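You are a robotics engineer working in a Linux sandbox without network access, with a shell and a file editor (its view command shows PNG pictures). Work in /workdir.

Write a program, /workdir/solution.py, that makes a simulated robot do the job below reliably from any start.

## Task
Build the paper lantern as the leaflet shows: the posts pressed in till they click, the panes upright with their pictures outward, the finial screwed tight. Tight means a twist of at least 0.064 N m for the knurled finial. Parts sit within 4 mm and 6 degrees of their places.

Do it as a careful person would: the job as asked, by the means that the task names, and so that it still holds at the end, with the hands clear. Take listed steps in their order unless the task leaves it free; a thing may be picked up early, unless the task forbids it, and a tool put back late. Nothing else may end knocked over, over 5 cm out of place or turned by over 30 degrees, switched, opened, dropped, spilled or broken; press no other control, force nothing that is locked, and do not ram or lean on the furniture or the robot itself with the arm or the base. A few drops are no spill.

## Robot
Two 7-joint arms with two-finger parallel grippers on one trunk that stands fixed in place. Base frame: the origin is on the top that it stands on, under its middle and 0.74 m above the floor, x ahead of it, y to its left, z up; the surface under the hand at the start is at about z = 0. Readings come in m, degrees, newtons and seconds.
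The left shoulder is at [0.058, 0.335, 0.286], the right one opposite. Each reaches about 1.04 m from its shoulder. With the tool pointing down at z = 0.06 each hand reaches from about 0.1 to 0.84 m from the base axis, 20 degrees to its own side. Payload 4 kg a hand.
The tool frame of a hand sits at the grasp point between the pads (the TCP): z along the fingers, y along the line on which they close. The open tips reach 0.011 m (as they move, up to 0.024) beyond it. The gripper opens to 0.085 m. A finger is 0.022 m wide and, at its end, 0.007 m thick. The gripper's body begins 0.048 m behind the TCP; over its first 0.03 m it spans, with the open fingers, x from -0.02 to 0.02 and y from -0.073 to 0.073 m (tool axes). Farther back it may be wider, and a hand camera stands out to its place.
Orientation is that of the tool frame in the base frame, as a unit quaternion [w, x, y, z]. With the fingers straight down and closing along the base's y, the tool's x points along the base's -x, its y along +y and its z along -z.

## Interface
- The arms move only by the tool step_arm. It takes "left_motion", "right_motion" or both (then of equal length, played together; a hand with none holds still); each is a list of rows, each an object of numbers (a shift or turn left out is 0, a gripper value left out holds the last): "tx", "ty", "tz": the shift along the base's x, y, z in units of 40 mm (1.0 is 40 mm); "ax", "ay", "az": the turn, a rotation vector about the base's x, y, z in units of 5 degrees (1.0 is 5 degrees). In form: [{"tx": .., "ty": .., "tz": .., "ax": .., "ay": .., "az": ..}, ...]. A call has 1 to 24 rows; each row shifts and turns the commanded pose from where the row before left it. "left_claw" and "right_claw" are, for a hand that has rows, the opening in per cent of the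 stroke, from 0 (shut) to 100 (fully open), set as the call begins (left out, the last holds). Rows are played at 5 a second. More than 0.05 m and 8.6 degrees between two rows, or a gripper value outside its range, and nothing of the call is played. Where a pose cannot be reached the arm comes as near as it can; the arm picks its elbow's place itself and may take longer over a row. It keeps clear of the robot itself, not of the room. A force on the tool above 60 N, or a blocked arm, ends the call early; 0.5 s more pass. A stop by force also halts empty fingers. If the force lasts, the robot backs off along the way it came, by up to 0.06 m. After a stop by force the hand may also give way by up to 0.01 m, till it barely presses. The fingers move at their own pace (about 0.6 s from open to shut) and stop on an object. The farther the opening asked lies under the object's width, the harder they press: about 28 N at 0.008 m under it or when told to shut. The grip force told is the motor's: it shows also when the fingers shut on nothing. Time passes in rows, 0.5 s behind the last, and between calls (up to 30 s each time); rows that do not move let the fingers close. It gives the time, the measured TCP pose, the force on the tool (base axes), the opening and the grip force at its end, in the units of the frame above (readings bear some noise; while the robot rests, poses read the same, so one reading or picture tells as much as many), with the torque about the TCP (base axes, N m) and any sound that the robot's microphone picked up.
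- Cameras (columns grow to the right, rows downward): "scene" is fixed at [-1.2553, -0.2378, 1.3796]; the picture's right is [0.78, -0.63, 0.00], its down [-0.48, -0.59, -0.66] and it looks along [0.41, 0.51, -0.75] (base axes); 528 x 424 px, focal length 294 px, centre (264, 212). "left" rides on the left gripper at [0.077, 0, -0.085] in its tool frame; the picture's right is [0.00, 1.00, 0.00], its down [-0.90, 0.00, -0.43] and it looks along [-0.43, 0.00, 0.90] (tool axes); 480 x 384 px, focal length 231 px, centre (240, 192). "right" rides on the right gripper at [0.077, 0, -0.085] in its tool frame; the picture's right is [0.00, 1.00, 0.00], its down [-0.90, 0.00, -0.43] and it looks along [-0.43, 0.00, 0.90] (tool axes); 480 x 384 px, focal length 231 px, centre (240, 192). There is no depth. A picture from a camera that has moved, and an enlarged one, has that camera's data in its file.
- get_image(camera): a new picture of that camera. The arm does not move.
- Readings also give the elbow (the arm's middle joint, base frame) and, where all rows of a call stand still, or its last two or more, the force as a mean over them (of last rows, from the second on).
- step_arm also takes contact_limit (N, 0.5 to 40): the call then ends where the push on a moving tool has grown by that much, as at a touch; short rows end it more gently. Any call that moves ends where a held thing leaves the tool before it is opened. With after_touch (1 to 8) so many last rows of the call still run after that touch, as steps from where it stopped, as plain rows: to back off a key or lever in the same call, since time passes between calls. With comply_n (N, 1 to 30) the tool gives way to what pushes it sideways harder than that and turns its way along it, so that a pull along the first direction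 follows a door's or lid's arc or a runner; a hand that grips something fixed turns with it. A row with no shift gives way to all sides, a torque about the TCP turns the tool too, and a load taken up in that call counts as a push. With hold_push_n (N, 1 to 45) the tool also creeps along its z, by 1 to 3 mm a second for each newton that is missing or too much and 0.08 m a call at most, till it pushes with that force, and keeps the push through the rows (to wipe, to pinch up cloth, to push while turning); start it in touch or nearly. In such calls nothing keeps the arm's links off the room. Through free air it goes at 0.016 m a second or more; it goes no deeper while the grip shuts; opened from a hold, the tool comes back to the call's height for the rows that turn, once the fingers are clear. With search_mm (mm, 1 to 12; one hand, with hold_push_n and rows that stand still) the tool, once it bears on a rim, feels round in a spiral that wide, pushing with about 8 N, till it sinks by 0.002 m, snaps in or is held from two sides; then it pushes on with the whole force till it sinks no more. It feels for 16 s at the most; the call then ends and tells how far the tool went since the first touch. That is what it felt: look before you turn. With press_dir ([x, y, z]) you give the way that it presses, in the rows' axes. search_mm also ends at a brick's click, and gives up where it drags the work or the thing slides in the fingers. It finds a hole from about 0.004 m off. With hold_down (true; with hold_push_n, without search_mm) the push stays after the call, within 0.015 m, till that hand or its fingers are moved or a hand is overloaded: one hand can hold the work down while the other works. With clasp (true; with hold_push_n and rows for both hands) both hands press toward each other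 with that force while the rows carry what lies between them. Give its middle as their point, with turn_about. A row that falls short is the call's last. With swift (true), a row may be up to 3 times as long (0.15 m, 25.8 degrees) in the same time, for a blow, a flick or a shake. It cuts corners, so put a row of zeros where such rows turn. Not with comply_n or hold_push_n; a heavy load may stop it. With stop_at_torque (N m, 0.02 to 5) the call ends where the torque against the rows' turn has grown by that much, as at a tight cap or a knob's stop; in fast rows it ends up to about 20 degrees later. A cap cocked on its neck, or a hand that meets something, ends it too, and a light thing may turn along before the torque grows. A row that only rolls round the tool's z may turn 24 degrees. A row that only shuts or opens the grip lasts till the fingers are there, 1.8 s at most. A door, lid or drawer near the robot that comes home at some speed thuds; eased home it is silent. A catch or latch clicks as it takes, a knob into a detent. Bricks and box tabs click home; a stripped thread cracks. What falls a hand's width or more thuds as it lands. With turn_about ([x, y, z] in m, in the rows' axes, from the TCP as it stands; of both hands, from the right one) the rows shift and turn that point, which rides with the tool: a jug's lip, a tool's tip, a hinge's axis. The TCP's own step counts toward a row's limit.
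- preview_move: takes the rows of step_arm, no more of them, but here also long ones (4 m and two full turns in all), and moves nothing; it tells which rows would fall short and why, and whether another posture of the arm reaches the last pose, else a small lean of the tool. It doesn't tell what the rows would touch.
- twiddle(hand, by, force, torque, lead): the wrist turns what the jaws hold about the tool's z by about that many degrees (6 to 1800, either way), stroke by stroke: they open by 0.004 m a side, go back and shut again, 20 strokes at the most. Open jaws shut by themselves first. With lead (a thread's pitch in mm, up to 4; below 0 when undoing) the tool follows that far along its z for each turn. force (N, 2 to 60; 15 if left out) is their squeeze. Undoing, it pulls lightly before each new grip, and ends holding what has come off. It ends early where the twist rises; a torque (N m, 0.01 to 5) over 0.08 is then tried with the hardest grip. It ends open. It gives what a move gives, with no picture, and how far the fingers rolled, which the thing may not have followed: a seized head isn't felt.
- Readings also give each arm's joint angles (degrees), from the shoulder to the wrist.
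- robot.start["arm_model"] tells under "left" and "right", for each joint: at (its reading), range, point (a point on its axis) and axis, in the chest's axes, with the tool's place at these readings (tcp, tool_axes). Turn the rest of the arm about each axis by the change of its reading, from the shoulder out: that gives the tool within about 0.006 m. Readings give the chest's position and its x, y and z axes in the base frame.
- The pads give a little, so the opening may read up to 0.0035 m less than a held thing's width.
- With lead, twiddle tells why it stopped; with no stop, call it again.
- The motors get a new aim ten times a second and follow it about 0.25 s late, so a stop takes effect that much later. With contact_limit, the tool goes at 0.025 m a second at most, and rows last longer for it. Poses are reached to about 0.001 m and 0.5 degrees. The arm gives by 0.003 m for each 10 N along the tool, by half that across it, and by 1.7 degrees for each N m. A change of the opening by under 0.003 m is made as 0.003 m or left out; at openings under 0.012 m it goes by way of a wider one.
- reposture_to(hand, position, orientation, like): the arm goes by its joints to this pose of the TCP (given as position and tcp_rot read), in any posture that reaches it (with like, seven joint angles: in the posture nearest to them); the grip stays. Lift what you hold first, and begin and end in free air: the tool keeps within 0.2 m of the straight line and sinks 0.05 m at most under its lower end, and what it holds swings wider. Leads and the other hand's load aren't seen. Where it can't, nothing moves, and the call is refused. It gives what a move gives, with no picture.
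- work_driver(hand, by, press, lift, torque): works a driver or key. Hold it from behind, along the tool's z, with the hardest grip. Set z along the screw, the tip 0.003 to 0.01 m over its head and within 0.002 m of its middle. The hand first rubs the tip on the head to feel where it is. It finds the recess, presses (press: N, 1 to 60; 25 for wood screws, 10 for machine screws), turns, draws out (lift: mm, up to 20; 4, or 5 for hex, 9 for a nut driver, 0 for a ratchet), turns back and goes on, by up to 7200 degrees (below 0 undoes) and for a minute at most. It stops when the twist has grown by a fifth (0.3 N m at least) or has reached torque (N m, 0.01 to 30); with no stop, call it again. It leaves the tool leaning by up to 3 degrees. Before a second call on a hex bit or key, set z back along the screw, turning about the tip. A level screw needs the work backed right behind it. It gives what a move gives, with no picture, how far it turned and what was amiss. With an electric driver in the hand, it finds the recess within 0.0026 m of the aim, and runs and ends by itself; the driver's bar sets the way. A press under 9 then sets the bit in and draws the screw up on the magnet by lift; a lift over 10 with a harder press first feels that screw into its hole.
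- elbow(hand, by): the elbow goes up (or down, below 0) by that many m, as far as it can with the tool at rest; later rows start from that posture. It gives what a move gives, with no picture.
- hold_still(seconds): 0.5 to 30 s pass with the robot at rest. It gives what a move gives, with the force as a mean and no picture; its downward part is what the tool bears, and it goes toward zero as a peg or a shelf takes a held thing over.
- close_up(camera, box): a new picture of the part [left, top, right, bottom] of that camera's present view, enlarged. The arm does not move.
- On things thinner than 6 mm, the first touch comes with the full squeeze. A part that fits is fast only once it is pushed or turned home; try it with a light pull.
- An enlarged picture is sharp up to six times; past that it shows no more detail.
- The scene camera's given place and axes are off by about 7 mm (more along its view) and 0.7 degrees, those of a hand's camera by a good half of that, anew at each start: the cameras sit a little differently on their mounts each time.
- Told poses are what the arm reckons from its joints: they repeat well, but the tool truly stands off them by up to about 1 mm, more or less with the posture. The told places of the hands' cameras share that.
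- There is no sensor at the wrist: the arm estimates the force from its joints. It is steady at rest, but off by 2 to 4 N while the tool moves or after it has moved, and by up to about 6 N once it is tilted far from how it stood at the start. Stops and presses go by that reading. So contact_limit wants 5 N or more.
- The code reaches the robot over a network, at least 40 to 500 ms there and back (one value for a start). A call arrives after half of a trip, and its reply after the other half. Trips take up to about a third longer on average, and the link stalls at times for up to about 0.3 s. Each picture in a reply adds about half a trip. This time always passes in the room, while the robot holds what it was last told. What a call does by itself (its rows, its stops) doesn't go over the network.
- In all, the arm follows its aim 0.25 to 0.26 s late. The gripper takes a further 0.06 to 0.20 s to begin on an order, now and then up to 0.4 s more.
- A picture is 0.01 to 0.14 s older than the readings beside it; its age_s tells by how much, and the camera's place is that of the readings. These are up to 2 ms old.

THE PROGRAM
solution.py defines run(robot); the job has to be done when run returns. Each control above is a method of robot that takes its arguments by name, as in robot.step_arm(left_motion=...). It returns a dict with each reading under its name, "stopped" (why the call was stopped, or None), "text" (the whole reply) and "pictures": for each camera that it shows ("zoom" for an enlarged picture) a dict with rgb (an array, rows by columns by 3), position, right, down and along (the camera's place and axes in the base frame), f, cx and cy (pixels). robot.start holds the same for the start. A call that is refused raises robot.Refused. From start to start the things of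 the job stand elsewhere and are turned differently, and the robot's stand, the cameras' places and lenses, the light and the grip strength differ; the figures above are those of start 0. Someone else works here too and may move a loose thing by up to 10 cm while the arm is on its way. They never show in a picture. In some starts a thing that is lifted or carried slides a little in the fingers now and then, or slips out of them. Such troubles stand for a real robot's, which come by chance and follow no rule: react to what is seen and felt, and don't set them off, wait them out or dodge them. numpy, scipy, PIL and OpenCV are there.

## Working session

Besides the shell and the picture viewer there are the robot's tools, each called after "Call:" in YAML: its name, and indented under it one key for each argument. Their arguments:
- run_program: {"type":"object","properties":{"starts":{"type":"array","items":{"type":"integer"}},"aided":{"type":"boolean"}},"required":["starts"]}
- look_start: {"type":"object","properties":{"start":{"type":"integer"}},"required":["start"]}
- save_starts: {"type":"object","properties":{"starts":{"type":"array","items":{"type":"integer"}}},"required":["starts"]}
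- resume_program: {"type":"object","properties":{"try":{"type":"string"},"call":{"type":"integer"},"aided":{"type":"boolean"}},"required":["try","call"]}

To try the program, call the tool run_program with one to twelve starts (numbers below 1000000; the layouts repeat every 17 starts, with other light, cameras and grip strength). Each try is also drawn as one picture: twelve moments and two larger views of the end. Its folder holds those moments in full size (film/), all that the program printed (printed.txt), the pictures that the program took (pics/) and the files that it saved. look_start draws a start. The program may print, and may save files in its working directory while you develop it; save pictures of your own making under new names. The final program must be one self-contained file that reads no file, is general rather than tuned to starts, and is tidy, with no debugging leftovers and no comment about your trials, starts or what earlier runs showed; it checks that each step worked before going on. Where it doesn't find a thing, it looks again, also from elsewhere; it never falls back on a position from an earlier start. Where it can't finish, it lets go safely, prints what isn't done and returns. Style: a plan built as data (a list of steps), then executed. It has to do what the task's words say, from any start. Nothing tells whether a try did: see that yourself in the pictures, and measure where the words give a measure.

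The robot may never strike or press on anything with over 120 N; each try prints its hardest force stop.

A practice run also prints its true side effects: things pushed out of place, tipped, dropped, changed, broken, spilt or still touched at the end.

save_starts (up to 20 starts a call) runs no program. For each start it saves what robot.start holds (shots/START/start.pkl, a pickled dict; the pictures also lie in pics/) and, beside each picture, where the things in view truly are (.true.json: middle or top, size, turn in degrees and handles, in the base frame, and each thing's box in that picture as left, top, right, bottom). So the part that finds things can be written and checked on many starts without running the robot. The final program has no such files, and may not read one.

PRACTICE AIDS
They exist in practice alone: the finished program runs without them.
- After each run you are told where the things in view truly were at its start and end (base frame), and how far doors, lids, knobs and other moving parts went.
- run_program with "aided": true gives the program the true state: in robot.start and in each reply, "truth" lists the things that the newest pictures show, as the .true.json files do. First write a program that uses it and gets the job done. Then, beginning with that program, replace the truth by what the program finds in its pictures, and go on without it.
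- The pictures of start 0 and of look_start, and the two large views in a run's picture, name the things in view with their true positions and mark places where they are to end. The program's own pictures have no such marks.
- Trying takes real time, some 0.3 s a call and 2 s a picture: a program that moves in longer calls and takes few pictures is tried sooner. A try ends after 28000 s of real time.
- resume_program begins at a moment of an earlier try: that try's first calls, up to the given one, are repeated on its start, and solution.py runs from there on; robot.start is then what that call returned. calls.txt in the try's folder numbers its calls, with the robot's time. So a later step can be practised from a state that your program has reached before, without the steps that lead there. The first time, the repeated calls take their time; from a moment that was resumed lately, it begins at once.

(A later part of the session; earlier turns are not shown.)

```bash
cd /workdir && cat src/00_head.py src/10_shapes.py
```

```text
"""Builds the paper lantern: posts, tea light, panes, roof and finial.

The hand cameras find every part by its colour and outline and measure it again in the
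fingers. The job is a list of steps; each step is checked before the next one begins.
Lengths are in metres, angles in degrees, poses are 4 x 4 matrices in the base frame.
"""
import collections
import contextlib
import dataclasses
import functools
import heapq
import itertools
import math

import cv2
import numpy as np
from scipy.ndimage import gaussian_filter, map_coordinates
from scipy.spatial import ConvexHull
from scipy.spatial.transform import Rotation
from scipy.special import expit

MM = 0.001
UP = np.array([0.0, 0.0, 1.0])
WORK_CENTRE, WORK_RADIUS = np.array([0.3, 0.0, 0.0]), 0.58
STROKE, LONG_STEP = 0.085, 0.048
STILL = {"tx": 0.0}


class Trouble(Exception):
    """An action did not turn out as it should."""


class NoGrasp(Trouble):
    """No hand can take a part from where it is to where it should go."""


# ---------------------------------------------------------------- poses

def shift(x=0.0, y=0.0, z=0.0):
    pose = np.eye(4)
    pose[:3, 3] = x, y, z
    return pose


def turn(x=0.0, y=0.0, z=0.0):
    """A turn by a rotation vector in degrees."""
    pose = np.eye(4)
    pose[:3, :3] = cv2.Rodrigues(np.radians([x, y, z]))[0]
    return pose


def inverse(pose):
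    back = np.eye(4)
    back[:3, :3] = pose[:3, :3].T
    back[:3, 3] = -pose[:3, :3].T @ pose[:3, 3]
    return back


def apply(pose, points):
    return np.asarray(points, float) @ pose[:3, :3].T + pose[:3, 3]


def unit(vector):
    return vector / np.maximum(np.linalg.norm(vector, axis=-1, keepdims=True), 1e-12)


def wrap(angle, period=360.0):
    return (angle + period / 2) % period - period / 2


def azimuth(vector):
    return math.degrees(math.atan2(vector[1], vector[0]))


def angle_between(a, b):
    return math.degrees(math.acos(np.clip(unit(a) @ unit(b), -1.0, 1.0)))


def difference(start, end):
    """The shift and the turn (base axes) that lead from one pose to another."""
    spin = Rotation.from_matrix(end[:3, :3] @ start[:3, :3].T).as_rotvec(degrees=True)
    return end[:3, 3] - start[:3, 3], spin


def moved(pose, offset=(0, 0, 0), spin=(0, 0, 0)):
    """The pose shifted along, and turned in place about, the base axes."""
    result = turn(*spin) @ pose
    result[:3, 3] = pose[:3, 3] + offset
    return result


def raised(pose, height):
    return moved(pose, height * UP)


def at_height(pose, z):
    return raised(pose, z - pose[2, 3])


def gap(a, b):
    """Distance and angle between two poses."""
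    offset, spin = difference(a, b)
    return np.linalg.norm(offset), np.linalg.norm(spin)


def pointing_down(heading, lean=0.0):
    """Tool axes with the camera looking toward heading; lean turns its view downward."""
    return turn(z=heading) @ turn(y=180.0 + lean)


def plumb(pose):
    """A tool pose turned in place to point straight down."""
    return shift(*pose[:3, 3]) @ pointing_down(azimuth(pose[:3, 1]) - 90)


class Frame:
    """A pose that may ride on another frame."""

    def __init__(self, pose=None, carrier=None):
        self.pose, self.carrier = pose, carrier

    @property
    def world(self):
        return self.pose if self.carrier is None else self.carrier.world @ self.pose

    def attach(self, carrier):
        """Changes the carrier and stays in place."""
        self.pose = self.world if carrier is None else inverse(carrier.world) @ self.world
        self.carrier = carrier


def best_outcome(frames, starts, trial):
    """Runs a trial from several poses of the first frame; keeps and gives the best outcome."""
    def put(poses):
        for frame, pose in zip(frames, poses):
            frame.pose = pose

    before, outcomes = [frame.pose for frame in frames[1:]], []
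    for start in starts:
        put([start, *before])
        outcomes.append((trial(), [frame.pose for frame in frames]))
    outcome, poses = max(outcomes, key=lambda pair: pair[0])
    put(poses)
    return outcome


def slid(pose):
    """A pose, and those a little up and down its own axis."""
    return [pose @ shift(z=slide * MM) for slide in (0, -12, 12)]


# ---------------------------------------------------------------- shapes

class Solid:
    """A convex body. Its paint names the colour that lies within its outline."""

    def __init__(self, corners, paint=None):
        hull = ConvexHull(corners)
        self.corners, self.paint = hull.points[hull.vertices], paint
        self.planes = np.unique(hull.equations.round(7), axis=0)
        face, corner = np.nonzero(hull.neighbors > np.arange(len(hull.neighbors))[:, None])
        self.ends = hull.points[hull.simplices[face[:, None], (corner[:, None] + [1, 2]) % 3]]
        self.faces = hull.equations[np.stack([face, hull.neighbors[face, corner]], axis=1)]

    def distance(self, points):
        """How far the points lie outside, at least; below 0 inside."""
        return (points @ self.planes[:, :3].T + self.planes[:, 3]).max(axis=-1)

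    def entry(self, eye, rays):
        """At which multiple of each ray it enters the body; infinite where it does not."""
        height = self.planes[:, :3] @ eye + self.planes[:, 3]
        slope = rays @ self.planes[:, :3].T
        crossing = -height / np.where(np.abs(slope) < 1e-9, 1e-9, slope)
        falling = slope <= -1e-9
        near = np.where(falling, crossing, -np.inf).max(axis=-1)
        far = np.where(falling, np.inf, crossing).min(axis=-1)
        return np.where((near < far) & (near > 0), near, np.inf)

    def dots(self, spacing):
        """Points along all its edges."""
        lengths = np.linalg.norm(self.ends[:, 1] - self.ends[:, 0], axis=1)
        between = [np.linspace(*ends, math.ceil(length / spacing) + 1)[1:-1]
                   for ends, length in zip(self.ends, lengths)]
        return np.vstack([self.corners] + between)

    def outline(self, eye):
        """The edges that bound the body as seen from the eye."""
        facing = self.faces[..., :3] @ eye + self.faces[..., 3] > 0
        return self.ends[facing[:, 0] != facing[:, 1]]


def block(x, y, z, paint=None):
    """A box from three ranges in mm; a single number is a half width."""
    ranges = [(-r, r) if np.isscalar(r) else r for r in (x, y, z)]
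    return Solid(np.array(list(itertools.product(*ranges))) * MM, paint)


def stack(levels, paint=None, sides=4):
    """A square or round body from (height, half width) levels in mm."""
    angles = np.radians((np.arange(sides) + 0.5) * 360 / sides)
    ring = np.column_stack([np.cos(angles), np.sin(angles)]) / (math.sqrt(0.5) if sides == 4 else 1)
    return Solid([np.append(xy * half, z) * MM for z, half in levels for xy in ring], paint)


def disc(height, radius):
    """A round, flat mark."""
    return stack([(height, radius), (height + 0.05, radius)], sides=24)


def placed(solid, pose):
    return Solid(apply(pose, solid.corners), solid.paint)


def limb(start, end, radius):
    """A round rod between two points."""
    directions = [d for d in itertools.product((-1, 0, 1), repeat=3) if any(d)]
    ball = radius * 1.06 * unit(np.array(directions))
    return Solid(np.vstack([start + ball, end + ball]))


class Thing(Frame):
    """A rigid thing: its solids, the flat marks on them and after how many degrees it repeats."""

    def __init__(self, name, solids, marks=(), period=360.0):
        super().__init__()
        self.name, self.solids, self.marks, self.period = name, solids, list(marks), period
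        self.paint, self.round = solids[0].paint, period == 1
        self.corners = np.vstack([solid.corners for solid in solids])
        self.centre = (self.corners.min(0) + self.corners.max(0)) / 2
        self.radius = np.linalg.norm(self.corners - self.centre, axis=1).max()
        self.rests = [np.eye(4)]
        self.last_seen, self.askew = None, False

    @property
    def extent(self):
        return apply(self.world, self.corners)

    @property
    def middle(self):
        return apply(self.world, self.centre)

    @property
    def holder(self):
        return self.carrier if isinstance(self.carrier, Hand) else None

    @property
    def upright(self):
        return self.world[2, 2] > 0.9

    def forget(self):
        """Gives up the thing's pose; where it was last stays as a hint."""
        if self.pose is not None:
            self.last_seen, self.pose, self.carrier = self.middle * [1, 1, 0], None, None

    def distance(self, points):
        local = apply(inverse(self.world), points)
        return np.min([solid.distance(local) for solid in self.solids], axis=0)

    def entry(self, eye, rays):
        back = inverse(self.world)
        eye, rays = apply(back, eye), rays @ back[:3, :3].T
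        return np.min([solid.entry(eye, rays) for solid in self.solids], axis=0)


@dataclasses.dataclass(eq=False)
class Grasp:
    """A way to hold a part."""

    pose: np.ndarray     # of the tool, in the part's frame
    width: float         # of the part between the pads
    price: float         # 0 for the firmest hold
    clasp: float = 0.0   # the opening to ask for; near the width, the grip is gentle
    plunge: float = 0.0  # how much deeper the fingers feel their way before they shut
    play: float = 0.005  # how much narrower the part may prove, once they are shut

    @property
    def open_width(self):
        return min(self.width + 0.022, STROKE)

    def on(self, part):
        """The tool's pose for taking a part. A round one turns to the pads: they close level."""
        pose = part.world @ self.pose
        if part.holder or not part.round:
            return pose
        skew = wrap(math.degrees(math.atan2(pose[2, 1], pose[2, 2])), 180)
        pivot = shift(z=tip_reach(self.width) - 5 * MM)
        return pose @ pivot @ turn(x=-np.clip(skew, -15, 15)) @ inverse(pivot)


def grasps_of(width, holds, headings, leans=range(-90, 91, 15), **manner):
    """Grasps from lengths in mm.

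    A hold is a point (y, z) that the fingers point at, and the depth by which their tips reach
    beyond it. The first hold is the firmest.
    """
    return [Grasp(shift(0, y * MM, z * MM) @ pointing_down(heading, lean)
                  @ shift(z=depth * MM - tip_reach(width * MM)), width * MM, 0.4 * rank, **manner)
            for heading in headings for lean in leans for rank, (y, z, depth) in enumerate(holds)]


class Part(Thing):
    """A thing to be fitted.

    It has grasps to fit it with, and passing ones that leave those free for the other hand.
    On the table it rests at one of its tilts. It is doubtful while it is not known which way
    round it is, and presumed while it is only thought to have dropped into its place.
    """

    def __init__(self, name, solids, period, tilts, grasps, passing=(), marks=()):
        super().__init__(name, solids, marks, period)
        self.grasps, self.passing = grasps, list(passing)
        self.steep_grasps = [grasp for grasp in grasps if grasp.pose[2, 2] < -0.999]
        self.rests = [self.resting(tilt) for tilt in tilts]
        self.grasp, self.doubtful, self.presumed = None, False, False

    @property
    def ready(self):
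        """Whether a hand holds it as it is to be fitted."""
        return self.holder is not None and self.grasp in self.grasps and not self.doubtful

    def lost_near(self, place):
        return (self.pose is None and self.last_seen is not None
                and np.linalg.norm((self.last_seen - place[:3, 3])[:2]) < 0.015)

    def grounded(self, attitude):
        """The part's pose in some attitude, on the table at the origin."""
        pose = shift(*-apply(attitude, self.centre)) @ attitude
        return raised(pose, -apply(pose, self.corners)[:, 2].min())

    def resting(self, tilt):
        return self.grounded(turn(y=tilt))

    def rough_grasps(self):
        """Grasps from all sides, however the part lies: the jaws turn and centre it."""
        found, floor = [], self.extent[:, 2].min()
        for heading, lean, aside in itertools.product(
                range(0, 360, 15), range(-45, 46, 15), (0.0, -0.015, 0.015)):
            attitude = pointing_down(heading, lean)
            across = (self.extent - self.middle) @ attitude[:3, 1]
            width = np.ptp(across) + 2 * abs(aside)
            tips = self.middle + (aside + (across.min() + across.max()) / 2) * attitude[:3, 1]
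            spare = tips[2] - floor - 11 * MM * abs(attitude[2, 0]) - 3 * MM
            tool = shift(*tips) @ attitude @ shift(z=min(spare, 8 * MM) - tip_reach(0.024))
            found.append(Grasp(inverse(self.world) @ tool, width, abs(aside) / 0.015,
                               clasp=self.grasps[0].clasp, play=width - 15 * MM))
        return found


class Pane(Part):
    """A pane; turned by one of its symmetries it keeps its outline."""

    def __init__(self, picture, paint):
        self.symmetries = [shift(z=52.25 * MM) @ flip @ shift(z=-52.25 * MM)
                           for flip in (turn(), turn(z=180), turn(y=180), turn(x=180))]
        holds = [(0, 90, 14), (10, 90, 14), (-10, 90, 14), (0, 96, 9), (10, 96, 9), (-10, 96, 9)]
        grasps = grasps_of(2.4, holds, (90, -90), range(-60, 61, 15))
        holds = [(0, 52.25 + along, 0) for along in (0, -14, 14, -28, 28)]
        passing = grasps_of(79.2, holds, (0, 180), (-90, 90), clasp=75 * MM, plunge=5 * MM)
        holds = [(28, 52.25, 8), (-28, 52.25, 8)]
        passing += grasps_of(2.4, holds, (90, -90), (-120, -90, -60, 60, 90, 120))
        upside_down = self.symmetries[3]
        passing += [dataclasses.replace(grasp, pose=upside_down @ grasp.pose) for grasp in grasps]
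        solids = [block(1.2, 39.6, (0, 104.5), paint)]
        super().__init__(f"{picture} pane", solids, 180, (90,), grasps, grasps + passing)


def fixed(name, solids, pose=np.eye(4)):
    thing = Thing(name, solids)
    thing.pose = pose
    return thing


# Each part has its origin under its middle. The lantern's x points away from the white mark,
# a pane's x away from its picture.
SOCKETS = [shift(x * MM, y * MM, 14 * MM) for x in (45, -45) for y in (45, -45)]
TEA_LIGHT_PLACE = shift(z=20 * MM)
PANE_PLACES = {side: turn(z=angle) @ shift(-45 * MM, 0, 26 * MM)
               for side, angle in (("front", 0), ("right", 90), ("back", 180), ("left", -90))}
ROOF_PLACE = shift(z=124 * MM)
FINIAL_LOOSE, FINIAL_HOME = shift(z=54 * MM), shift(z=48 * MM)
POST_SLOTS = [shift(x * MM, y * MM, 10 * MM) for x in (30, -30) for y in (30, -30)]
PANE_SLOTS = [shift(x * MM, y * MM, 6 * MM) for x in (39.7, -39.7) for y in (58, -58)]
SQUARE, ROUND, ALL_LEANS = range(0, 360, 90), range(0, 360, 30), range(-135, 136, 15)


def make_base():
    flat = (26.0, 26.05)
    marks = [block((-65.5, -55.5), 25, flat, "white"), disc(26, 20.5)]
    marks += [placed(block(6, 6, flat), at_height(socket, 0)) for socket in SOCKETS]
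    return Thing("base", [block(66, 66, (0, 26), "brown")], marks, period=90)


def make_post():
    solids = [stack([(12, 9), (110, 9), (118, 7.5)], "dark wood"),
              block(5.5, 5.5, (0, 12), "light wood")]
    grasps = grasps_of(18, [(0, 98, 14), (0, 98, 5), (0, 98, -2)], SQUARE, range(-30, 31, 15))
    holds = [(0, z, depth) for depth in (6, 1) for z in (50, 34, 66, 22)]
    passing = grasps_of(18, holds, SQUARE, (-110, -90, -65, 65, 90, 110))
    return Part("post", solids, 90, (90,), grasps, passing)


def make_tea_light():
    solids = [stack([(0, 19.1), (18.4, 19.1)], "white", 24),
              stack([(18.4, 2.2), (26, 4.9), (38, 0.8)], "brass", 12)]
    grasps = grasps_of(38, [(0, 13, 5.5)], range(0, 360, 15), ALL_LEANS, clasp=33 * MM)
    return Part("tea light", solids, 1, (0, 90, 133), grasps, marks=[disc(18.4, 19.1)])


def make_roof():
    solids = [stack([(12.7, 58.2), (30.5, 16)], "orange"), block(61.8, 61.8, (0, 12.7), "wood"),
              block(15.8, 15.8, (29.5, 48)), stack([(48, 3), (56.5, 3)], "brass", 8)]
    return Part("roof", solids, 90, (0,), grasps_of(32, [(0, 41, 7.5), (0, 41, 4)], SQUARE))


def make_finial():
    solids = [stack([(0, 11.75), (15.2, 11.75)], "brass", 24),
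              stack([(16, 3.5), (22.5, 6.7), (26, 5.7), (31.8, 0.9)], "brass", 16)]
    grasps = grasps_of(24, [(0, 8, 5.5), (0, 13, 3.5), (0, 9, 1.5)], ROUND, ALL_LEANS)
    return Part("finial", solids, 1, (0, 90, 121), grasps, marks=[disc(15.2, 11.25)])


def make_post_rack():
    return Thing("post rack", [block(52, 52, (0, 22), "light wood")], period=90)


def make_pane_rack():
    return Thing("pane rack", [block(58, 108, (0, 22), "light wood")], period=180)


def make_leaflet():
    corners = [(x, y, z) for y in (-210, 210) for x, z in ((-96, 0), (96, 0), (0, 265))]
    return Thing("leaflet", [Solid(np.array(corners) * MM, "paper")], period=180)


def make_mast():
    return fixed("mast", [stack([(0, 54), (80, 54)], sides=12), block((-120, 78), 30, (75, 118)),
                          block(22, 22, (100, 1000))])


def tip_reach(opening):
    """How far the finger tips reach beyond the TCP."""
    return float(np.interp(opening, [0, 0.02, 0.039, 0.06, STROKE], [24, 24, 22.4, 18.5, 11])) * MM


def gripper(opening):
    """The gripper's solids in the tool frame; the first two are its finger tips."""
    half, tip = opening / 2 / MM, tip_reach(opening) / MM
    knuckle = 61 + 13 * opening / STROKE
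    finger = [(11, half, tip), (11, half + 7.5, tip), (11, half + 14, tip - 18),
              (11, half, tip - 38), (11, half + 14, tip - 38)]
    link = [(14, half + 4, tip - 36), (14, half + 17, tip - 30), (20, half + 33, tip - 46),
            (20, knuckle, -60), (20, knuckle, -95), (20, 10, -95), (20, 10, -55)]
    solids = [Solid([np.array([sx * x, sy * y, z]) * MM for x, y, z in part for sx in (-1, 1)])
              for part in (finger, link) for sy in (-1, 1)]
    return solids + [block(20, 38, (-80, -48)), stack([(-78, 39), (-170, 46)], sides=12),
                     block((-53, -35), 18, (-120, -80)), block((62, 98), 14, (-120, -79)),
                     block((30, 76), 46, (-156, -124))]


@functools.cache
def gripper_dots(millimetres):
    """Points all over the hand at an opening, and the room that each of them wants."""
    solids = gripper(millimetres * MM) + [stack([(-170, 47), (-350, 47)], sides=10)]
    tips = np.vstack([solid.dots(5 * MM) for solid in solids[:2]])
    rest = np.vstack([solid.dots(11 * MM) for solid in solids[2:]])
    return np.vstack([tips, rest]), np.repeat([1.2 * MM, 5 * MM], [len(tips), len(rest)])


def room(points, obstacles):
    """How far each point is from the table and from the nearest obstacle."""
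    gaps = points[:, 2].copy()
    for thing in obstacles:
        near = np.linalg.norm(points - thing.middle, axis=1) < thing.radius + 0.06
        if near.any():
            gaps[near] = np.minimum(gaps[near], thing.distance(points[near]))
    return gaps


def clearance(pose, opening, obstacles):
    """The room to spare around the whole hand, and around all but its finger tips."""
    points, wanted = gripper_dots(round(opening / MM))
    spare = room(apply(pose, points), obstacles) - wanted
    return spare.min(), spare[wanted > 2 * MM].min()
```

```bash
cd /workdir && cat src/20_sight.py
```

```text
# ---------------------------------------------------------------- pictures

# Ranges of hue (degrees; red is 0, yellow -75), saturation and lightness (logarithmic; the
# table's lightness is 0), after the table's own colour has corrected the camera's cast.
PAINTS = {
    "table": ((125, 160), (0.15, 0.36), (-0.8, 0.5)),
    "brown": ((-50, -8), (0.09, 0.5), (-1.8, 0.45)),
    "dark wood": ((-60, 0), (0.06, 0.8), (-3.0, 0.25)),
    "light wood": ((-88, -49), (0.18, 0.6), (-0.7, 0.9)),
    "orange": ((-60, -28), (0.38, 1.1), (-1.0, 0.7)),
    "wood": ((-85, -5), (0.08, 1.1), (-3.0, 0.9)),
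    "brass": ((-105, -58), (0.16, 2.5), (-3.0, 0.9)),
    "yellow": ((-95, -60), (0.52, 2.5), (-1.5, 0.9)),
    "red": ((-22, 16), (0.42, 2.0), (-1.6, 0.3)),
    "green": ((-175, -112), (0.18, 1.5), (-1.7, 0.4)),
    "blue": ((88, 124), (0.27, 1.5), (-1.7, 0.2)),
    "white": ((-360, 360), (-1, 0.13), (0.22, 2.0)),
    "paper": ((-360, 360), (-1, 0.15), (-0.45, 2.0)),
}
PANE_PAINTS = {"house": "yellow", "moon": "blue", "tree": "green", "star": "red"}
TABLE_CHROMA = np.array([-0.19, 0.14])
CLIPPED = 249


def told_camera(picture):
    """The camera's pose as the robot reckons it: x right, y down, z along the view."""
    pose = shift(*picture["position"])
    axes = np.column_stack([picture["right"], picture["down"], picture["along"]])
    pose[:3, :3] = Rotation.from_matrix(axes).as_matrix()
    return pose


def tint(rgb, expected):
    """Red and blue against green, and lightness, all as logarithms.

    An overexposed channel is taken to be as bright as suits the expected red and blue.
    """
    logs, ideal = np.log(rgb + 8.0), np.array([expected[0], 0.0, expected[1]], np.float32)
    clipped = rgb > CLIPPED
    clipped &= ~clipped.all(axis=-1, keepdims=True)
    logs = np.where(clipped, (logs - ideal).max(axis=-1, keepdims=True) + ideal, logs)
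    red, green, blue = np.moveaxis(logs, -1, 0)
    return np.stack([red - green, blue - green, (red + green + blue) / 3], axis=-1)


def within(value, limits, softness):
    return expit((value - limits[0]) / softness) * expit((limits[1] - value) / softness)


class View(Frame):
    """A picture with the pose of its camera and the parts of the robot that are in the way."""

    def __init__(self, picture, lens, robot_parts, table_tint=None):
        super().__init__(told_camera(picture))
        self.lens, self.robot_parts = lens, robot_parts
        self.rgb = picture["rgb"].astype(np.float32)
        self.size = np.array(self.rgb.shape[1::-1])
        self.focal = picture["f"]
        self.centre = np.array([picture["cx"], picture["cy"]]) - 0.5
        self.table_tint = self.gauge_table(table_tint)
        self.maps = {}

    @property
    def camera(self):
        return self.world @ self.lens.pose

    @property
    def eye(self):
        return self.camera[:3, 3]

    def project(self, points):
        """The pixels and the depths of points."""
        local = apply(inverse(self.camera), points)
        depth = np.maximum(local[..., 2], 1e-3)
        return local[..., :2] / depth[..., None] * self.focal + self.centre, depth

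    def rays(self, pixels):
        """The directions of pixels, each of depth 1."""
        flat = (pixels - self.centre) / self.focal
        return np.concatenate([flat, np.ones_like(flat[..., :1])], axis=-1) @ self.camera[:3, :3].T

    def coarse_rays(self, step=4):
        return self.rays(np.dstack(np.meshgrid(*(np.arange(step / 2, n, step) for n in self.size))))

    def shows(self, pixels, border=0):
        return ((pixels >= border) & (pixels <= self.size - 1 - border)).all(axis=-1)

    def gauge_table(self, known):
        """The table's tint: at first the commonest bluish one nearby, later its lightness anew."""
        tints = tint(cv2.blur(self.rgb, (3, 3))[2::4, 2::4], TABLE_CHROMA).reshape(-1, 3)
        if known is None:
            rays = self.coarse_rays().reshape(-1, 3)
            ground = self.eye + rays * self.eye[2] / np.maximum(-rays[:, 2:], 1e-6)
            ours = np.linalg.norm(ground - WORK_CENTRE, axis=1) < 0.42
            bluish = tints[ours & (tints[:, 2] > 3.6) & (tints[:, 1] > tints[:, 0] + 0.05)]
            counts, *edges = np.histogram2d(bluish[:, 0], bluish[:, 1], 60, [[-0.6, 0.6]] * 2)
            peak = np.unravel_index(cv2.GaussianBlur(counts, (3, 3), 0).argmax(), counts.shape)
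            chroma = [edges[0][peak[0]] + 0.01, edges[1][peak[1]] + 0.01]
            known = np.array([*chroma, np.median(bluish[:, 2])])
        alike = tints[(np.abs(tints - known) < [0.05, 0.05, 0.6]).all(axis=1)]
        if len(alike) < 0.08 * len(tints):
            return known
        return np.array([*known[:2], np.percentile(alike[:, 2], 60)])

    def likeness(self, rgb, paint):
        """From 0 to 1, how well colours match a paint."""
        hues, saturations, lights = PAINTS[paint]
        cast, hue = self.table_tint - [*TABLE_CHROMA, 0], math.radians(np.mean(hues))
        typical = np.clip(1.7 * saturations[0], 0, None) * np.array([math.cos(hue), math.sin(hue)])
        red, blue, light = np.moveaxis(tint(rgb, typical + cast[:2]) - cast, -1, 0)
        match = (within(np.degrees(np.arctan2(blue, red)), hues, 2.5)
                 * within(np.hypot(red, blue), saturations, 0.018) * within(light, lights, 0.05))
        glaring = self.table_tint[2] > math.log(170)
        if paint in ("white", "paper") or (paint == "light wood" and glaring):
            match = np.maximum(match, expit((rgb.min(axis=-1) - 232) / 4))
        return match

    def map(self, paint):
        if paint not in self.maps:
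            smooth = cv2.GaussianBlur(self.rgb, (0, 0), 0.6)
            self.maps[paint] = self.likeness(smooth, paint).astype(np.float32)
        return self.maps[paint]

    def depth_map(self, things):
        """How far the view is free of the robot and the things, at a quarter of the size."""
        if "robot" not in self.maps:
            rays = self.coarse_rays()
            self.maps["robot"] = np.min([p.entry(self.eye, rays) for p in self.robot_parts], axis=0)
        depths = [thing.entry(self.eye, self.coarse_rays()) for thing in things]
        nearest = np.min(depths + [self.maps["robot"]], axis=0)
        return cv2.erode(np.minimum(nearest, 9.0).astype(np.float32), np.ones((2, 2), np.uint8))


def sample(image, pixels):
    """The image between its pixels; pixels is a table of (column, row) pairs."""
    return cv2.remap(image, pixels.astype(np.float32), None, cv2.INTER_LINEAR,
                     borderMode=cv2.BORDER_REPLICATE)


def evidence(views, depths, paint, points):
    """How much a table of points shows the paint in the views, and whether any view sees them."""
    total, seen = np.zeros(points.shape[:-1]), np.zeros(points.shape[:-1])
    for view, free in zip(views, depths):
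        pixels, depth = view.project(points)
        visible = view.shows(pixels) & (sample(free, (pixels - 2) / 4) > depth - 4 * MM)
        total += visible * sample(view.map(paint), pixels)
        seen += visible
    return total / np.maximum(seen, 1), np.minimum(seen, 1)


def coverage(view, points, paint, others):
    """The share of the visible points that show a paint, and the share that is visible.

    Without a paint, those points count that stand out as much paler than the rest.
    """
    pixels, depth = view.project(points)
    visible = view.shows(pixels)
    for thing in view.robot_parts + list(others):
        visible &= thing.entry(view.eye, view.rays(pixels)) > depth - 1 * MM
    if not visible.any():
        return 0.0, 0.0
    if paint:
        return sample(view.map(paint), pixels[None, visible]).mean(), visible.mean()
    paleness = sample(view.rgb, pixels[None, visible]).min(axis=-1)
    return np.mean(paleness > 1.6 * np.percentile(paleness, 20) + 15), visible.mean()


def face_shares(thing, paint, views, others):
    """For each view the coverage of a thing's upper middle, and a weight signed by the side."""
    grid = itertools.product([0], np.linspace(-0.7, 0.7, 9), np.linspace(0.35, 0.9, 9))
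    points = apply(thing.world, np.array(list(grid)) * thing.corners.max(0))
    others = [other for other in others if other is not thing]
    shares, visible = np.transpose([coverage(view, points, paint, others) for view in views])
    frontal = np.array([unit(view.eye - thing.middle) @ thing.world[:3, 0] for view in views])
    return shares, visible * (frontal ** 3 if thing.paint in PANE_PAINTS.values() else 1.0)


def search(views, thing, rest, centre, radius, others):
    """The best place, by colour, for a thing that rests in a given way; and its score up to 1.

    The thing is cut into a few level slices. Within a slice the views should agree on its
    paint, and around it on another one, best on the table's.
    """
    body = [solid for solid in thing.solids if solid.paint == thing.paint]
    corners = apply(rest, np.vstack([solid.corners for solid in body]))
    span = np.linalg.norm(corners[:, :2], axis=1).max()
    step = float(np.clip(span / 22, 2 * MM, 8 * MM))

    def plane(half):
        count = math.ceil(half / step)
        return np.dstack(np.meshgrid(*[np.arange(-count, count + 1) * step] * 2, [0.0]))

    grid, patch = plane(radius + span) + centre * [1, 1, 0], plane(span + 5 * step)

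    def cut(z, yaw):
        local = apply(inverse(turn(z=yaw) @ rest), patch + z * UP)
        return np.float32(np.min([solid.distance(local) for solid in body], axis=0) < 0.3 * step)

    low, high = corners[:, 2].min(), corners[:, 2].max()
    areas = {z: cut(z, 10).sum() for z in low + (high - low) * np.array([0.1, 0.5, 0.9])}
    depths = [view.depth_map(others) for view in views]
    bare = 0.6 if apply(rest, thing.corners)[:, 2].min() < 3 * MM else 0.0
    slices = {}
    for z in (z for z in areas if areas[z] > 0.8 * max(areas.values())):
        paint, seen = evidence(views, depths, thing.paint, grid + z * UP)
        table, _ = evidence(views, depths, "table", grid + z * UP)
        not_table = bare * (0.7 + 0.3 * seen - table) ** 2
        slices[z] = np.float32(paint ** 2), np.float32(np.maximum(paint ** 2, not_table))
    near = np.linalg.norm(grid[..., :2] - centre[:2], axis=-1) <= radius
    period = thing.period if rest[2, 2] > 0.9 else 360.0
    best = (None, -1.0)
    for yaw in np.arange(0, period, np.clip(math.degrees(1.5 * step / span), 3, 15)):
        score = 0.0
        for z, (inner, outer) in slices.items():
            inside = cut(z, yaw)
            away = cv2.distanceTransform(np.uint8(1 - inside), cv2.DIST_L2, 3)
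            around = np.float32((away > 1.5) & (away < 4.5))
            score = (score + cv2.filter2D(inner, -1, inside / inside.sum())
                     - cv2.filter2D(outer, -1, around / around.sum()))
        score = np.where(near, score / len(slices), -1.0)
        peak = np.unravel_index(score.argmax(), score.shape)
        if score[peak] > best[1]:
            best = shift(*grid[peak]) @ turn(z=yaw) @ rest, float(score[peak])
    return best


def novelty(view, things):
    """From 0 to 1, how unlike each pixel is to the rest of the surface that it should show."""
    rays = view.coarse_rays(3)
    depth = view.eye[2] / np.maximum(-rays[..., 2], 1e-6)
    surfaces = np.zeros(depth.shape, np.float32)
    solids = [placed(solid, thing.world)
              for thing in things for solid in thing.solids + thing.marks]
    for index, solid in enumerate(solids, 1):
        entry = solid.entry(view.eye, rays)
        nearer = entry < depth
        depth[nearer] = entry[nearer]
        top = view.eye[2] + entry[nearer] * rays[nearer, 2] > solid.corners[:, 2].max() - 0.1 * MM
        surfaces[nearer] = 2 * index + top
    surfaces = cv2.resize(surfaces, tuple(view.size), interpolation=cv2.INTER_NEAREST)
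    tints = tint(cv2.GaussianBlur(view.rgb, (0, 0), 0.6), (0.0, 0.0))
    result = 1 - view.map("table")
    for surface in np.unique(surfaces[surfaces > 0]):
        colours = tints[surfaces == surface]
        away = (colours - np.median(colours, axis=0)) / [0.2, 0.25, 0.6]
        result[surfaces == surface] = 1 - np.exp(-(away ** 2).sum(axis=1))
    return result


class Stray:
    """The search, near a point, for a part that may lie in any attitude on any known thing."""

    def __init__(self, views, part, centre, radius, others, allowed):
        self.part, self.chance = part, np.random.default_rng(0)
        self.step = max(radius / 55, 1.5 * MM)
        ticks = np.arange(-radius, radius, self.step)
        axes = np.meshgrid(ticks + centre[0], ticks + centre[1], [0.0], indexing="ij")
        ground = np.stack(axes, axis=-1)
        self.origin, sky = ground[0, 0, 0], centre + 100 * UP
        depths = [np.minimum(thing.entry(sky, ground[:, :, 0] - sky), 1) for thing in others]
        self.floor = cv2.erode(sky[2] * (1 - np.min(depths, axis=0)), np.ones((3, 3)))
        grid = ground + np.arange(0, 0.2, self.step)[:, None] * UP
        free = grid[..., 2] > self.floor[..., None] - 2 * self.step
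        free &= allowed(ground[:, :, 0])[..., None]
        self.volumes = self.carve(views, grid, free, others)
        self.dots = np.vstack([solid.dots(8 * MM) for solid in part.solids]) - part.centre
        self.dots = self.chance.permutation(self.dots)[:160]
        self.probes = {paint: self.probe(paint) for paint in self.volumes}

    def carve(self, views, grid, free, others):
        """For each of the part's paints, where in space all views show it as something new."""
        paints = dict.fromkeys(solid.paint for solid in self.part.solids if solid.paint)
        table = grid.reshape(len(grid), -1, 3)
        logs, count = np.zeros((len(paints), *table.shape[:2])), np.zeros(table.shape[:2])
        for view in views:
            pixels, depth = view.project(table)
            seen = sample(view.depth_map(others), (pixels - 2) / 4) > depth - 8 * MM
            seen &= view.shows(pixels)
            new, count = novelty(view, others), count + seen
            blur = max(0.6, 1.2 * MM * view.focal / np.median(depth))
            for index, paint in enumerate(paints):
                fresh = cv2.GaussianBlur(new * view.map(paint), (0, 0), blur)
                logs[index] += seen * np.log(0.02 + sample(fresh, pixels))
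        volumes = np.exp((logs + np.log(0.1) * 0.3) / (count + 0.3)) * np.minimum(count / 2, 1) ** 2
        return {paint: gaussian_filter(np.float32(volume.reshape(free.shape) * free), 0.5)
                for paint, volume in zip(paints, volumes)}

    def probe(self, paint):
        """Points within the part's solid of a paint, and points around it."""
        solid = next(solid for solid in self.part.solids if solid.paint == paint)
        middle = (solid.corners.min(0) + solid.corners.max(0)) / 2
        rim = self.chance.permutation(solid.dots(4 * MM))[:40] - middle
        outward = rim / np.abs(rim).max(axis=0)
        inside = rim - np.clip(rim * self.chance.uniform(0.2, 0.7, (len(rim), 1)), -8 * MM, 8 * MM)
        return np.array([inside, rim + 4 * MM * outward]) + middle - self.part.centre

    def cells(self, places, turns, points):
        """Where points of the part lie in the grid, for many poses; axis first."""
        turned = (turns.as_matrix() @ points.T).transpose(1, 0, 2)
        return (turned + (places - self.origin).T[..., None]) / self.step

    def floor_at(self, cells):
        x, y = np.rint(cells[:2]).astype(int).clip(0, len(self.floor) - 1)
        return self.floor[x, y]

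    def landed(self, places, turns):
        """The places raised or lowered until the part touches what is under it."""
        cells = self.cells(places, turns, self.dots)
        return places + (self.floor_at(cells) - cells[2] * self.step).max(axis=1)[:, None] * UP

    def scores(self, places, turns):
        """How well the volumes show the part in many poses; lying low counts for a little."""
        heights = places[:, 2] - self.floor_at((places - self.origin).T / self.step)
        total = -2 * heights.clip(0, 0.03)
        for paint, volume in self.volumes.items():
            probes = [self.cells(places, turns, points) for points in self.probes[paint]]
            inside, around = (map_coordinates(volume, p, order=1).mean(axis=1) for p in probes)
            total += (inside - 0.5 * around) * (1.0 if paint == self.part.paint else 0.3)
        return total

    def score(self, pose):
        return self.scores(apply(pose, [self.part.centre]), Rotation.from_matrix([pose[:3, :3]]))[0]

    def poses(self, count):
        """The best poses that differ from each other, found by a random search."""
        part, chance, tries = self.part, self.chance, 16000
        weights = np.float64(self.volumes[part.paint]) ** 2 + 1e-12
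        cells = chance.choice(weights.size, tries, p=weights.ravel() / weights.sum())
        places = self.origin + self.step * np.transpose(np.unravel_index(cells, weights.shape))
        rests = np.array(part.rests)[chance.integers(len(part.rests), size=tries // 2), :3, :3]
        yaws = Rotation.from_rotvec(chance.uniform(0, 2 * np.pi, (len(rests), 1)) * UP)
        level = (yaws * Rotation.from_matrix(rests)).as_quat()
        turns = Rotation.from_quat(np.vstack([level, chance.normal(size=level.shape)]))
        places = self.landed(places, turns)
        best = np.argsort(-self.scores(places, turns))[:300]
        places, turns = places[best], turns[best]
        scores = self.scores(places, turns)
        for width in np.geomspace(0.2, 0.02, 80):
            spins = chance.normal(0, width, places.shape)
            spins[:, :2] *= chance.integers(2, size=(len(spins), 1))
            new_turns = Rotation.from_rotvec(spins) * turns
            steps = chance.normal(0, width * part.radius / 2, places.shape)
            new_places = self.landed(places + steps, new_turns)
            new_scores = self.scores(new_places, new_turns)
            better = (new_scores > scores)[:, None]
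            places, scores = np.where(better, new_places, places), np.maximum(new_scores, scores)
            turns = Rotation.from_quat(np.where(better, new_turns.as_quat(), turns.as_quat()))
        ends = self.cells(places, turns, part.radius * np.array([UP, -UP])) * self.step
        poses = []
        while len(poses) < count and scores.max() > 0.02:
            index = scores.argmax()
            spin = turns[int(index)].as_rotvec(degrees=True)
            poses.append(shift(*places[index]) @ turn(*spin) @ shift(*-part.centre))
            scores[np.linalg.norm(ends - ends[:, [index]], axis=0).max(axis=1) < 8 * MM] = 0
        return poses


class Outline:
    """Points on a thing's outline in one view, and the edges that the picture has near them."""

    def __init__(self, view, thing, others, reach):
        self.view, self.thing = view, thing
        self.points, self.normals, paints = self.trace(others)
        self.count = len(self.points)
        if not self.count:
            return
        self.pixels, depth = view.project(apply(thing.world, self.points))
        self.scale = view.focal / np.median(depth)
        self.stride = max(1.0, reach * self.scale / 30)
        self.half = math.ceil(reach * self.scale / self.stride) + 2
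        self.strength, self.offsets = self.scan(paints)

    def trace(self, others):
        """Visible points along the outline, with their outward directions in the picture."""
        view, pose = self.view, self.thing.world
        found = []
        for solid in self.thing.solids + self.thing.marks:
            ends = solid.outline(apply(inverse(pose), view.eye))
            pixels, depth = view.project(apply(pose, ends))
            run = pixels[:, 1] - pixels[:, 0]
            lengths = np.linalg.norm(run, axis=1) * (depth.min(axis=1) > 0.02)
            spacing = max(2.5, min(lengths.sum(), 1500) / 130)
            along = np.arange(spacing / 2, lengths.sum(), spacing)
            edge = np.searchsorted(np.cumsum(lengths), along)
            share = 1 - (np.cumsum(lengths)[edge] - along) / lengths[edge]
            points = ends[edge, 0] + share[:, None] * (ends[edge, 1] - ends[edge, 0])
            normals = unit(run[edge, ::-1] * [1, -1])
            inward = view.project(apply(pose, solid.corners.mean(0)))[0] - pixels[edge, 0]
            normals *= -np.sign((normals * inward).sum(axis=1, keepdims=True))
            found.append((points, normals, np.full(len(points), solid.paint or "")))
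        points, normals, paints = map(np.concatenate, zip(*found))
        pixels, depth = view.project(apply(pose, points))
        keep = view.shows(pixels, 4)
        beside = view.rays(pixels + normals * (0.4 * MM * view.focal / depth)[:, None])
        for other in view.robot_parts + others + [self.thing]:
            keep &= other.entry(view.eye, beside) > depth - 1.5 * MM
        for solid in self.thing.solids:
            behind = solid.entry(apply(inverse(pose), view.eye), beside @ pose[:3, :3]) < np.inf
            keep &= ~(behind & (paints == solid.paint))
        return points[keep], normals[keep], paints[keep]

    def scan(self, paints):
        """Strength and exact offset of the edges across each point, step by step."""
        steps = np.arange(-self.half - 4, self.half + 5) * self.stride
        line = self.pixels[:, None] + steps[:, None] * self.normals[:, None]
        aside = self.normals[:, None, ::-1] * [1, -1]
        image = cv2.GaussianBlur(self.view.rgb, (0, 0), 0.55 * self.stride)
        colours = np.mean([sample(image, line + k * aside) for k in (-1, 0, 1)], axis=0)
        slope = np.linalg.norm(colours[:, 2:] - colours[:, :-2], axis=-1)
        before, slope, after = slope[:, 2:-4], slope[:, 3:-3], slope[:, 4:-2]
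        contrast = slope / (colours[:, 4:-4].mean(axis=-1) + 40)
        crest = slope >= np.maximum(before, after)
        strength = contrast ** 2 / (contrast ** 2 + 0.12 ** 2) * crest
        for paint in set(paints) - {""}:
            like = self.view.likeness(colours[paints == paint], paint)
            inner = np.maximum(like[:, 1:-7], like[:, 2:-6])
            outer = np.minimum(like[:, 7:-1], like[:, 8:])
            strength[paints == paint] *= (0.25 + 0.75 * inner) * (1 - 0.55 * outer)
        strength[paints == ""] *= 0.7
        strength *= self.view.shows(line[:, 4:-4], 2)
        bend = np.maximum(2 * slope - before - after, 1e-6)
        return strength, steps[4:-4] + self.stride * np.clip((after - before) / bend / 2, -0.5, 0.5)

    def motion(self):
        """How far each point has moved outward since it was traced, in pixels."""
        pixels, _ = self.view.project(apply(self.thing.world, self.points))
        return ((pixels - self.pixels) * self.normals).sum(axis=1)

    def gain(self, motions, slack):
        """The edge strength that each of several motions would come to lie on."""
        width = math.hypot(0.8, slack * self.scale / self.stride)
        kernel = np.exp(-0.5 * (np.arange(-12, 13) / width) ** 2)
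        table = np.max([k * np.roll(np.pad(self.strength, ((0, 0), (12, 12))), i - 12, axis=1)
                        for i, k in enumerate(kernel)], axis=0)
        index = np.rint(motions / self.stride).astype(int) + self.half + 12
        return table[np.arange(self.count), index.clip(0, table.shape[1] - 1)].sum(axis=1)

    def match(self, slack):
        """For each point the way to its edge, in pixels, and the trust in that edge."""
        misses = self.offsets - self.motion()[:, None]
        trust = self.strength * np.exp(-0.5 * (misses / math.hypot(0.8, slack * self.scale)) ** 2)
        best = np.arange(self.count), trust.argmax(axis=1)
        return misses[best], trust[best]


class Unknown:
    """A frame whose pose is open by a spread (3 in mm, 3 in degrees) about a pivot.

    The first, rough search for edges ranges over roam times that spread.
    """

    def __init__(self, frame, spread, pivot=None, roam=1.0):
        self.frame, self.start, self.roam = frame, frame.pose, roam
        self.pivot = shift(*frame.pose[:3, 3]) if pivot is None else pivot
        self.spread = np.array(spread, float)
        self.set(np.zeros(6))

    def set(self, value):
        """Moves the frame; the value counts in spreads."""
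        self.value, change = value, value * self.spread
        self.frame.pose = (self.pivot @ shift(*change[:3] * MM) @ turn(*change[3:])
                           @ inverse(self.pivot) @ self.start)

    def slopes(self, outlines):
        """How the outlines' points move with each of the six values."""
        def motion():
            return np.concatenate([outline.motion() for outline in outlines])
        value, now, columns = self.value, motion(), []
        for nudge in np.eye(6) * 0.01:
            self.set(value + nudge)
            columns.append((motion() - now) / 0.01 if nudge @ self.spread else 0 * now)
        self.set(value)
        return np.column_stack(columns)


def scatter(outlines, unknown, slack):
    """Tries many values of an unknown and keeps the one that puts the outlines on most edges."""
    chance = np.random.default_rng(0)
    slopes = np.split(unknown.slopes(outlines), np.cumsum([o.count for o in outlines])[:-1])
    movers = [(outline, slope * unknown.roam) for outline, slope in zip(outlines, slopes)
              if np.abs(slope).max() * unknown.roam > 0.7]
    if not movers:
        return
    best, weight = np.zeros(6), 0.004 * sum(outline.count for outline, _ in movers)
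    for width, count in ((1.1, 2500), (0.35, 600), (0.12, 300)):
        steps = np.vstack([np.zeros(6), chance.normal(0, width, (count, 6))])
        tries = best + steps * (unknown.spread > 0)
        gains = sum(o.gain(o.motion() + tries @ slope.T, slack) for o, slope in movers)
        doubt = weight * ((tries + unknown.value / unknown.roam) ** 2).sum(axis=1)
        best = tries[(gains - doubt).argmax()]
    unknown.set(unknown.value + best * unknown.roam)


def fit(views, things, unknowns, others=(), reach=6 * MM, slack=0.8 * MM):
    """Adjusts the unknowns until the things' outlines lie on the edges in the views.

    Gives for each thing the share of its visible outline that found an edge.
    """
    def trace(span):
        everything = list(dict.fromkeys([*things, *others]))
        found = [Outline(view, thing, [t for t in everything if t is not thing], span)
                 for view in views for thing in things]
        return [outline for outline in found if outline.count >= 4]

    outlines = trace(reach)
    for unknown in unknowns if outlines else ():
        scatter(outlines, unknown, slack)
    for slacks in ((1.5 * slack, slack), (slack, slack / 2, slack / 3)):
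        outlines = trace(4 * slack)
        if not outlines:
            break
        slopes = np.hstack([unknown.slopes(outlines) for unknown in unknowns])
        noise = [max(1.0, o.count / 16) * (0.1 + (0.15 * MM * o.scale) ** 2) for o in outlines]
        variance = np.repeat(noise, [o.count for o in outlines])
        for now in slacks:
            misses, trust = map(np.concatenate, zip(*(outline.match(now) for outline in outlines)))
            weighted = slopes.T * trust / variance
            values = np.concatenate([unknown.value for unknown in unknowns])
            stiffness = weighted @ slopes + np.eye(len(values))
            values = values + np.linalg.solve(stiffness, weighted @ misses - values)
            for unknown, value in zip(unknowns, values.reshape(-1, 6)):
                unknown.set(value)
    support = {}
    for thing in things:
        trust = np.concatenate([[]] + [o.match(slack / 2)[1] for o in outlines if o.thing is thing])
        support[thing] = float((trust > 0.2).sum() / (len(trust) + 6))
    return support
```

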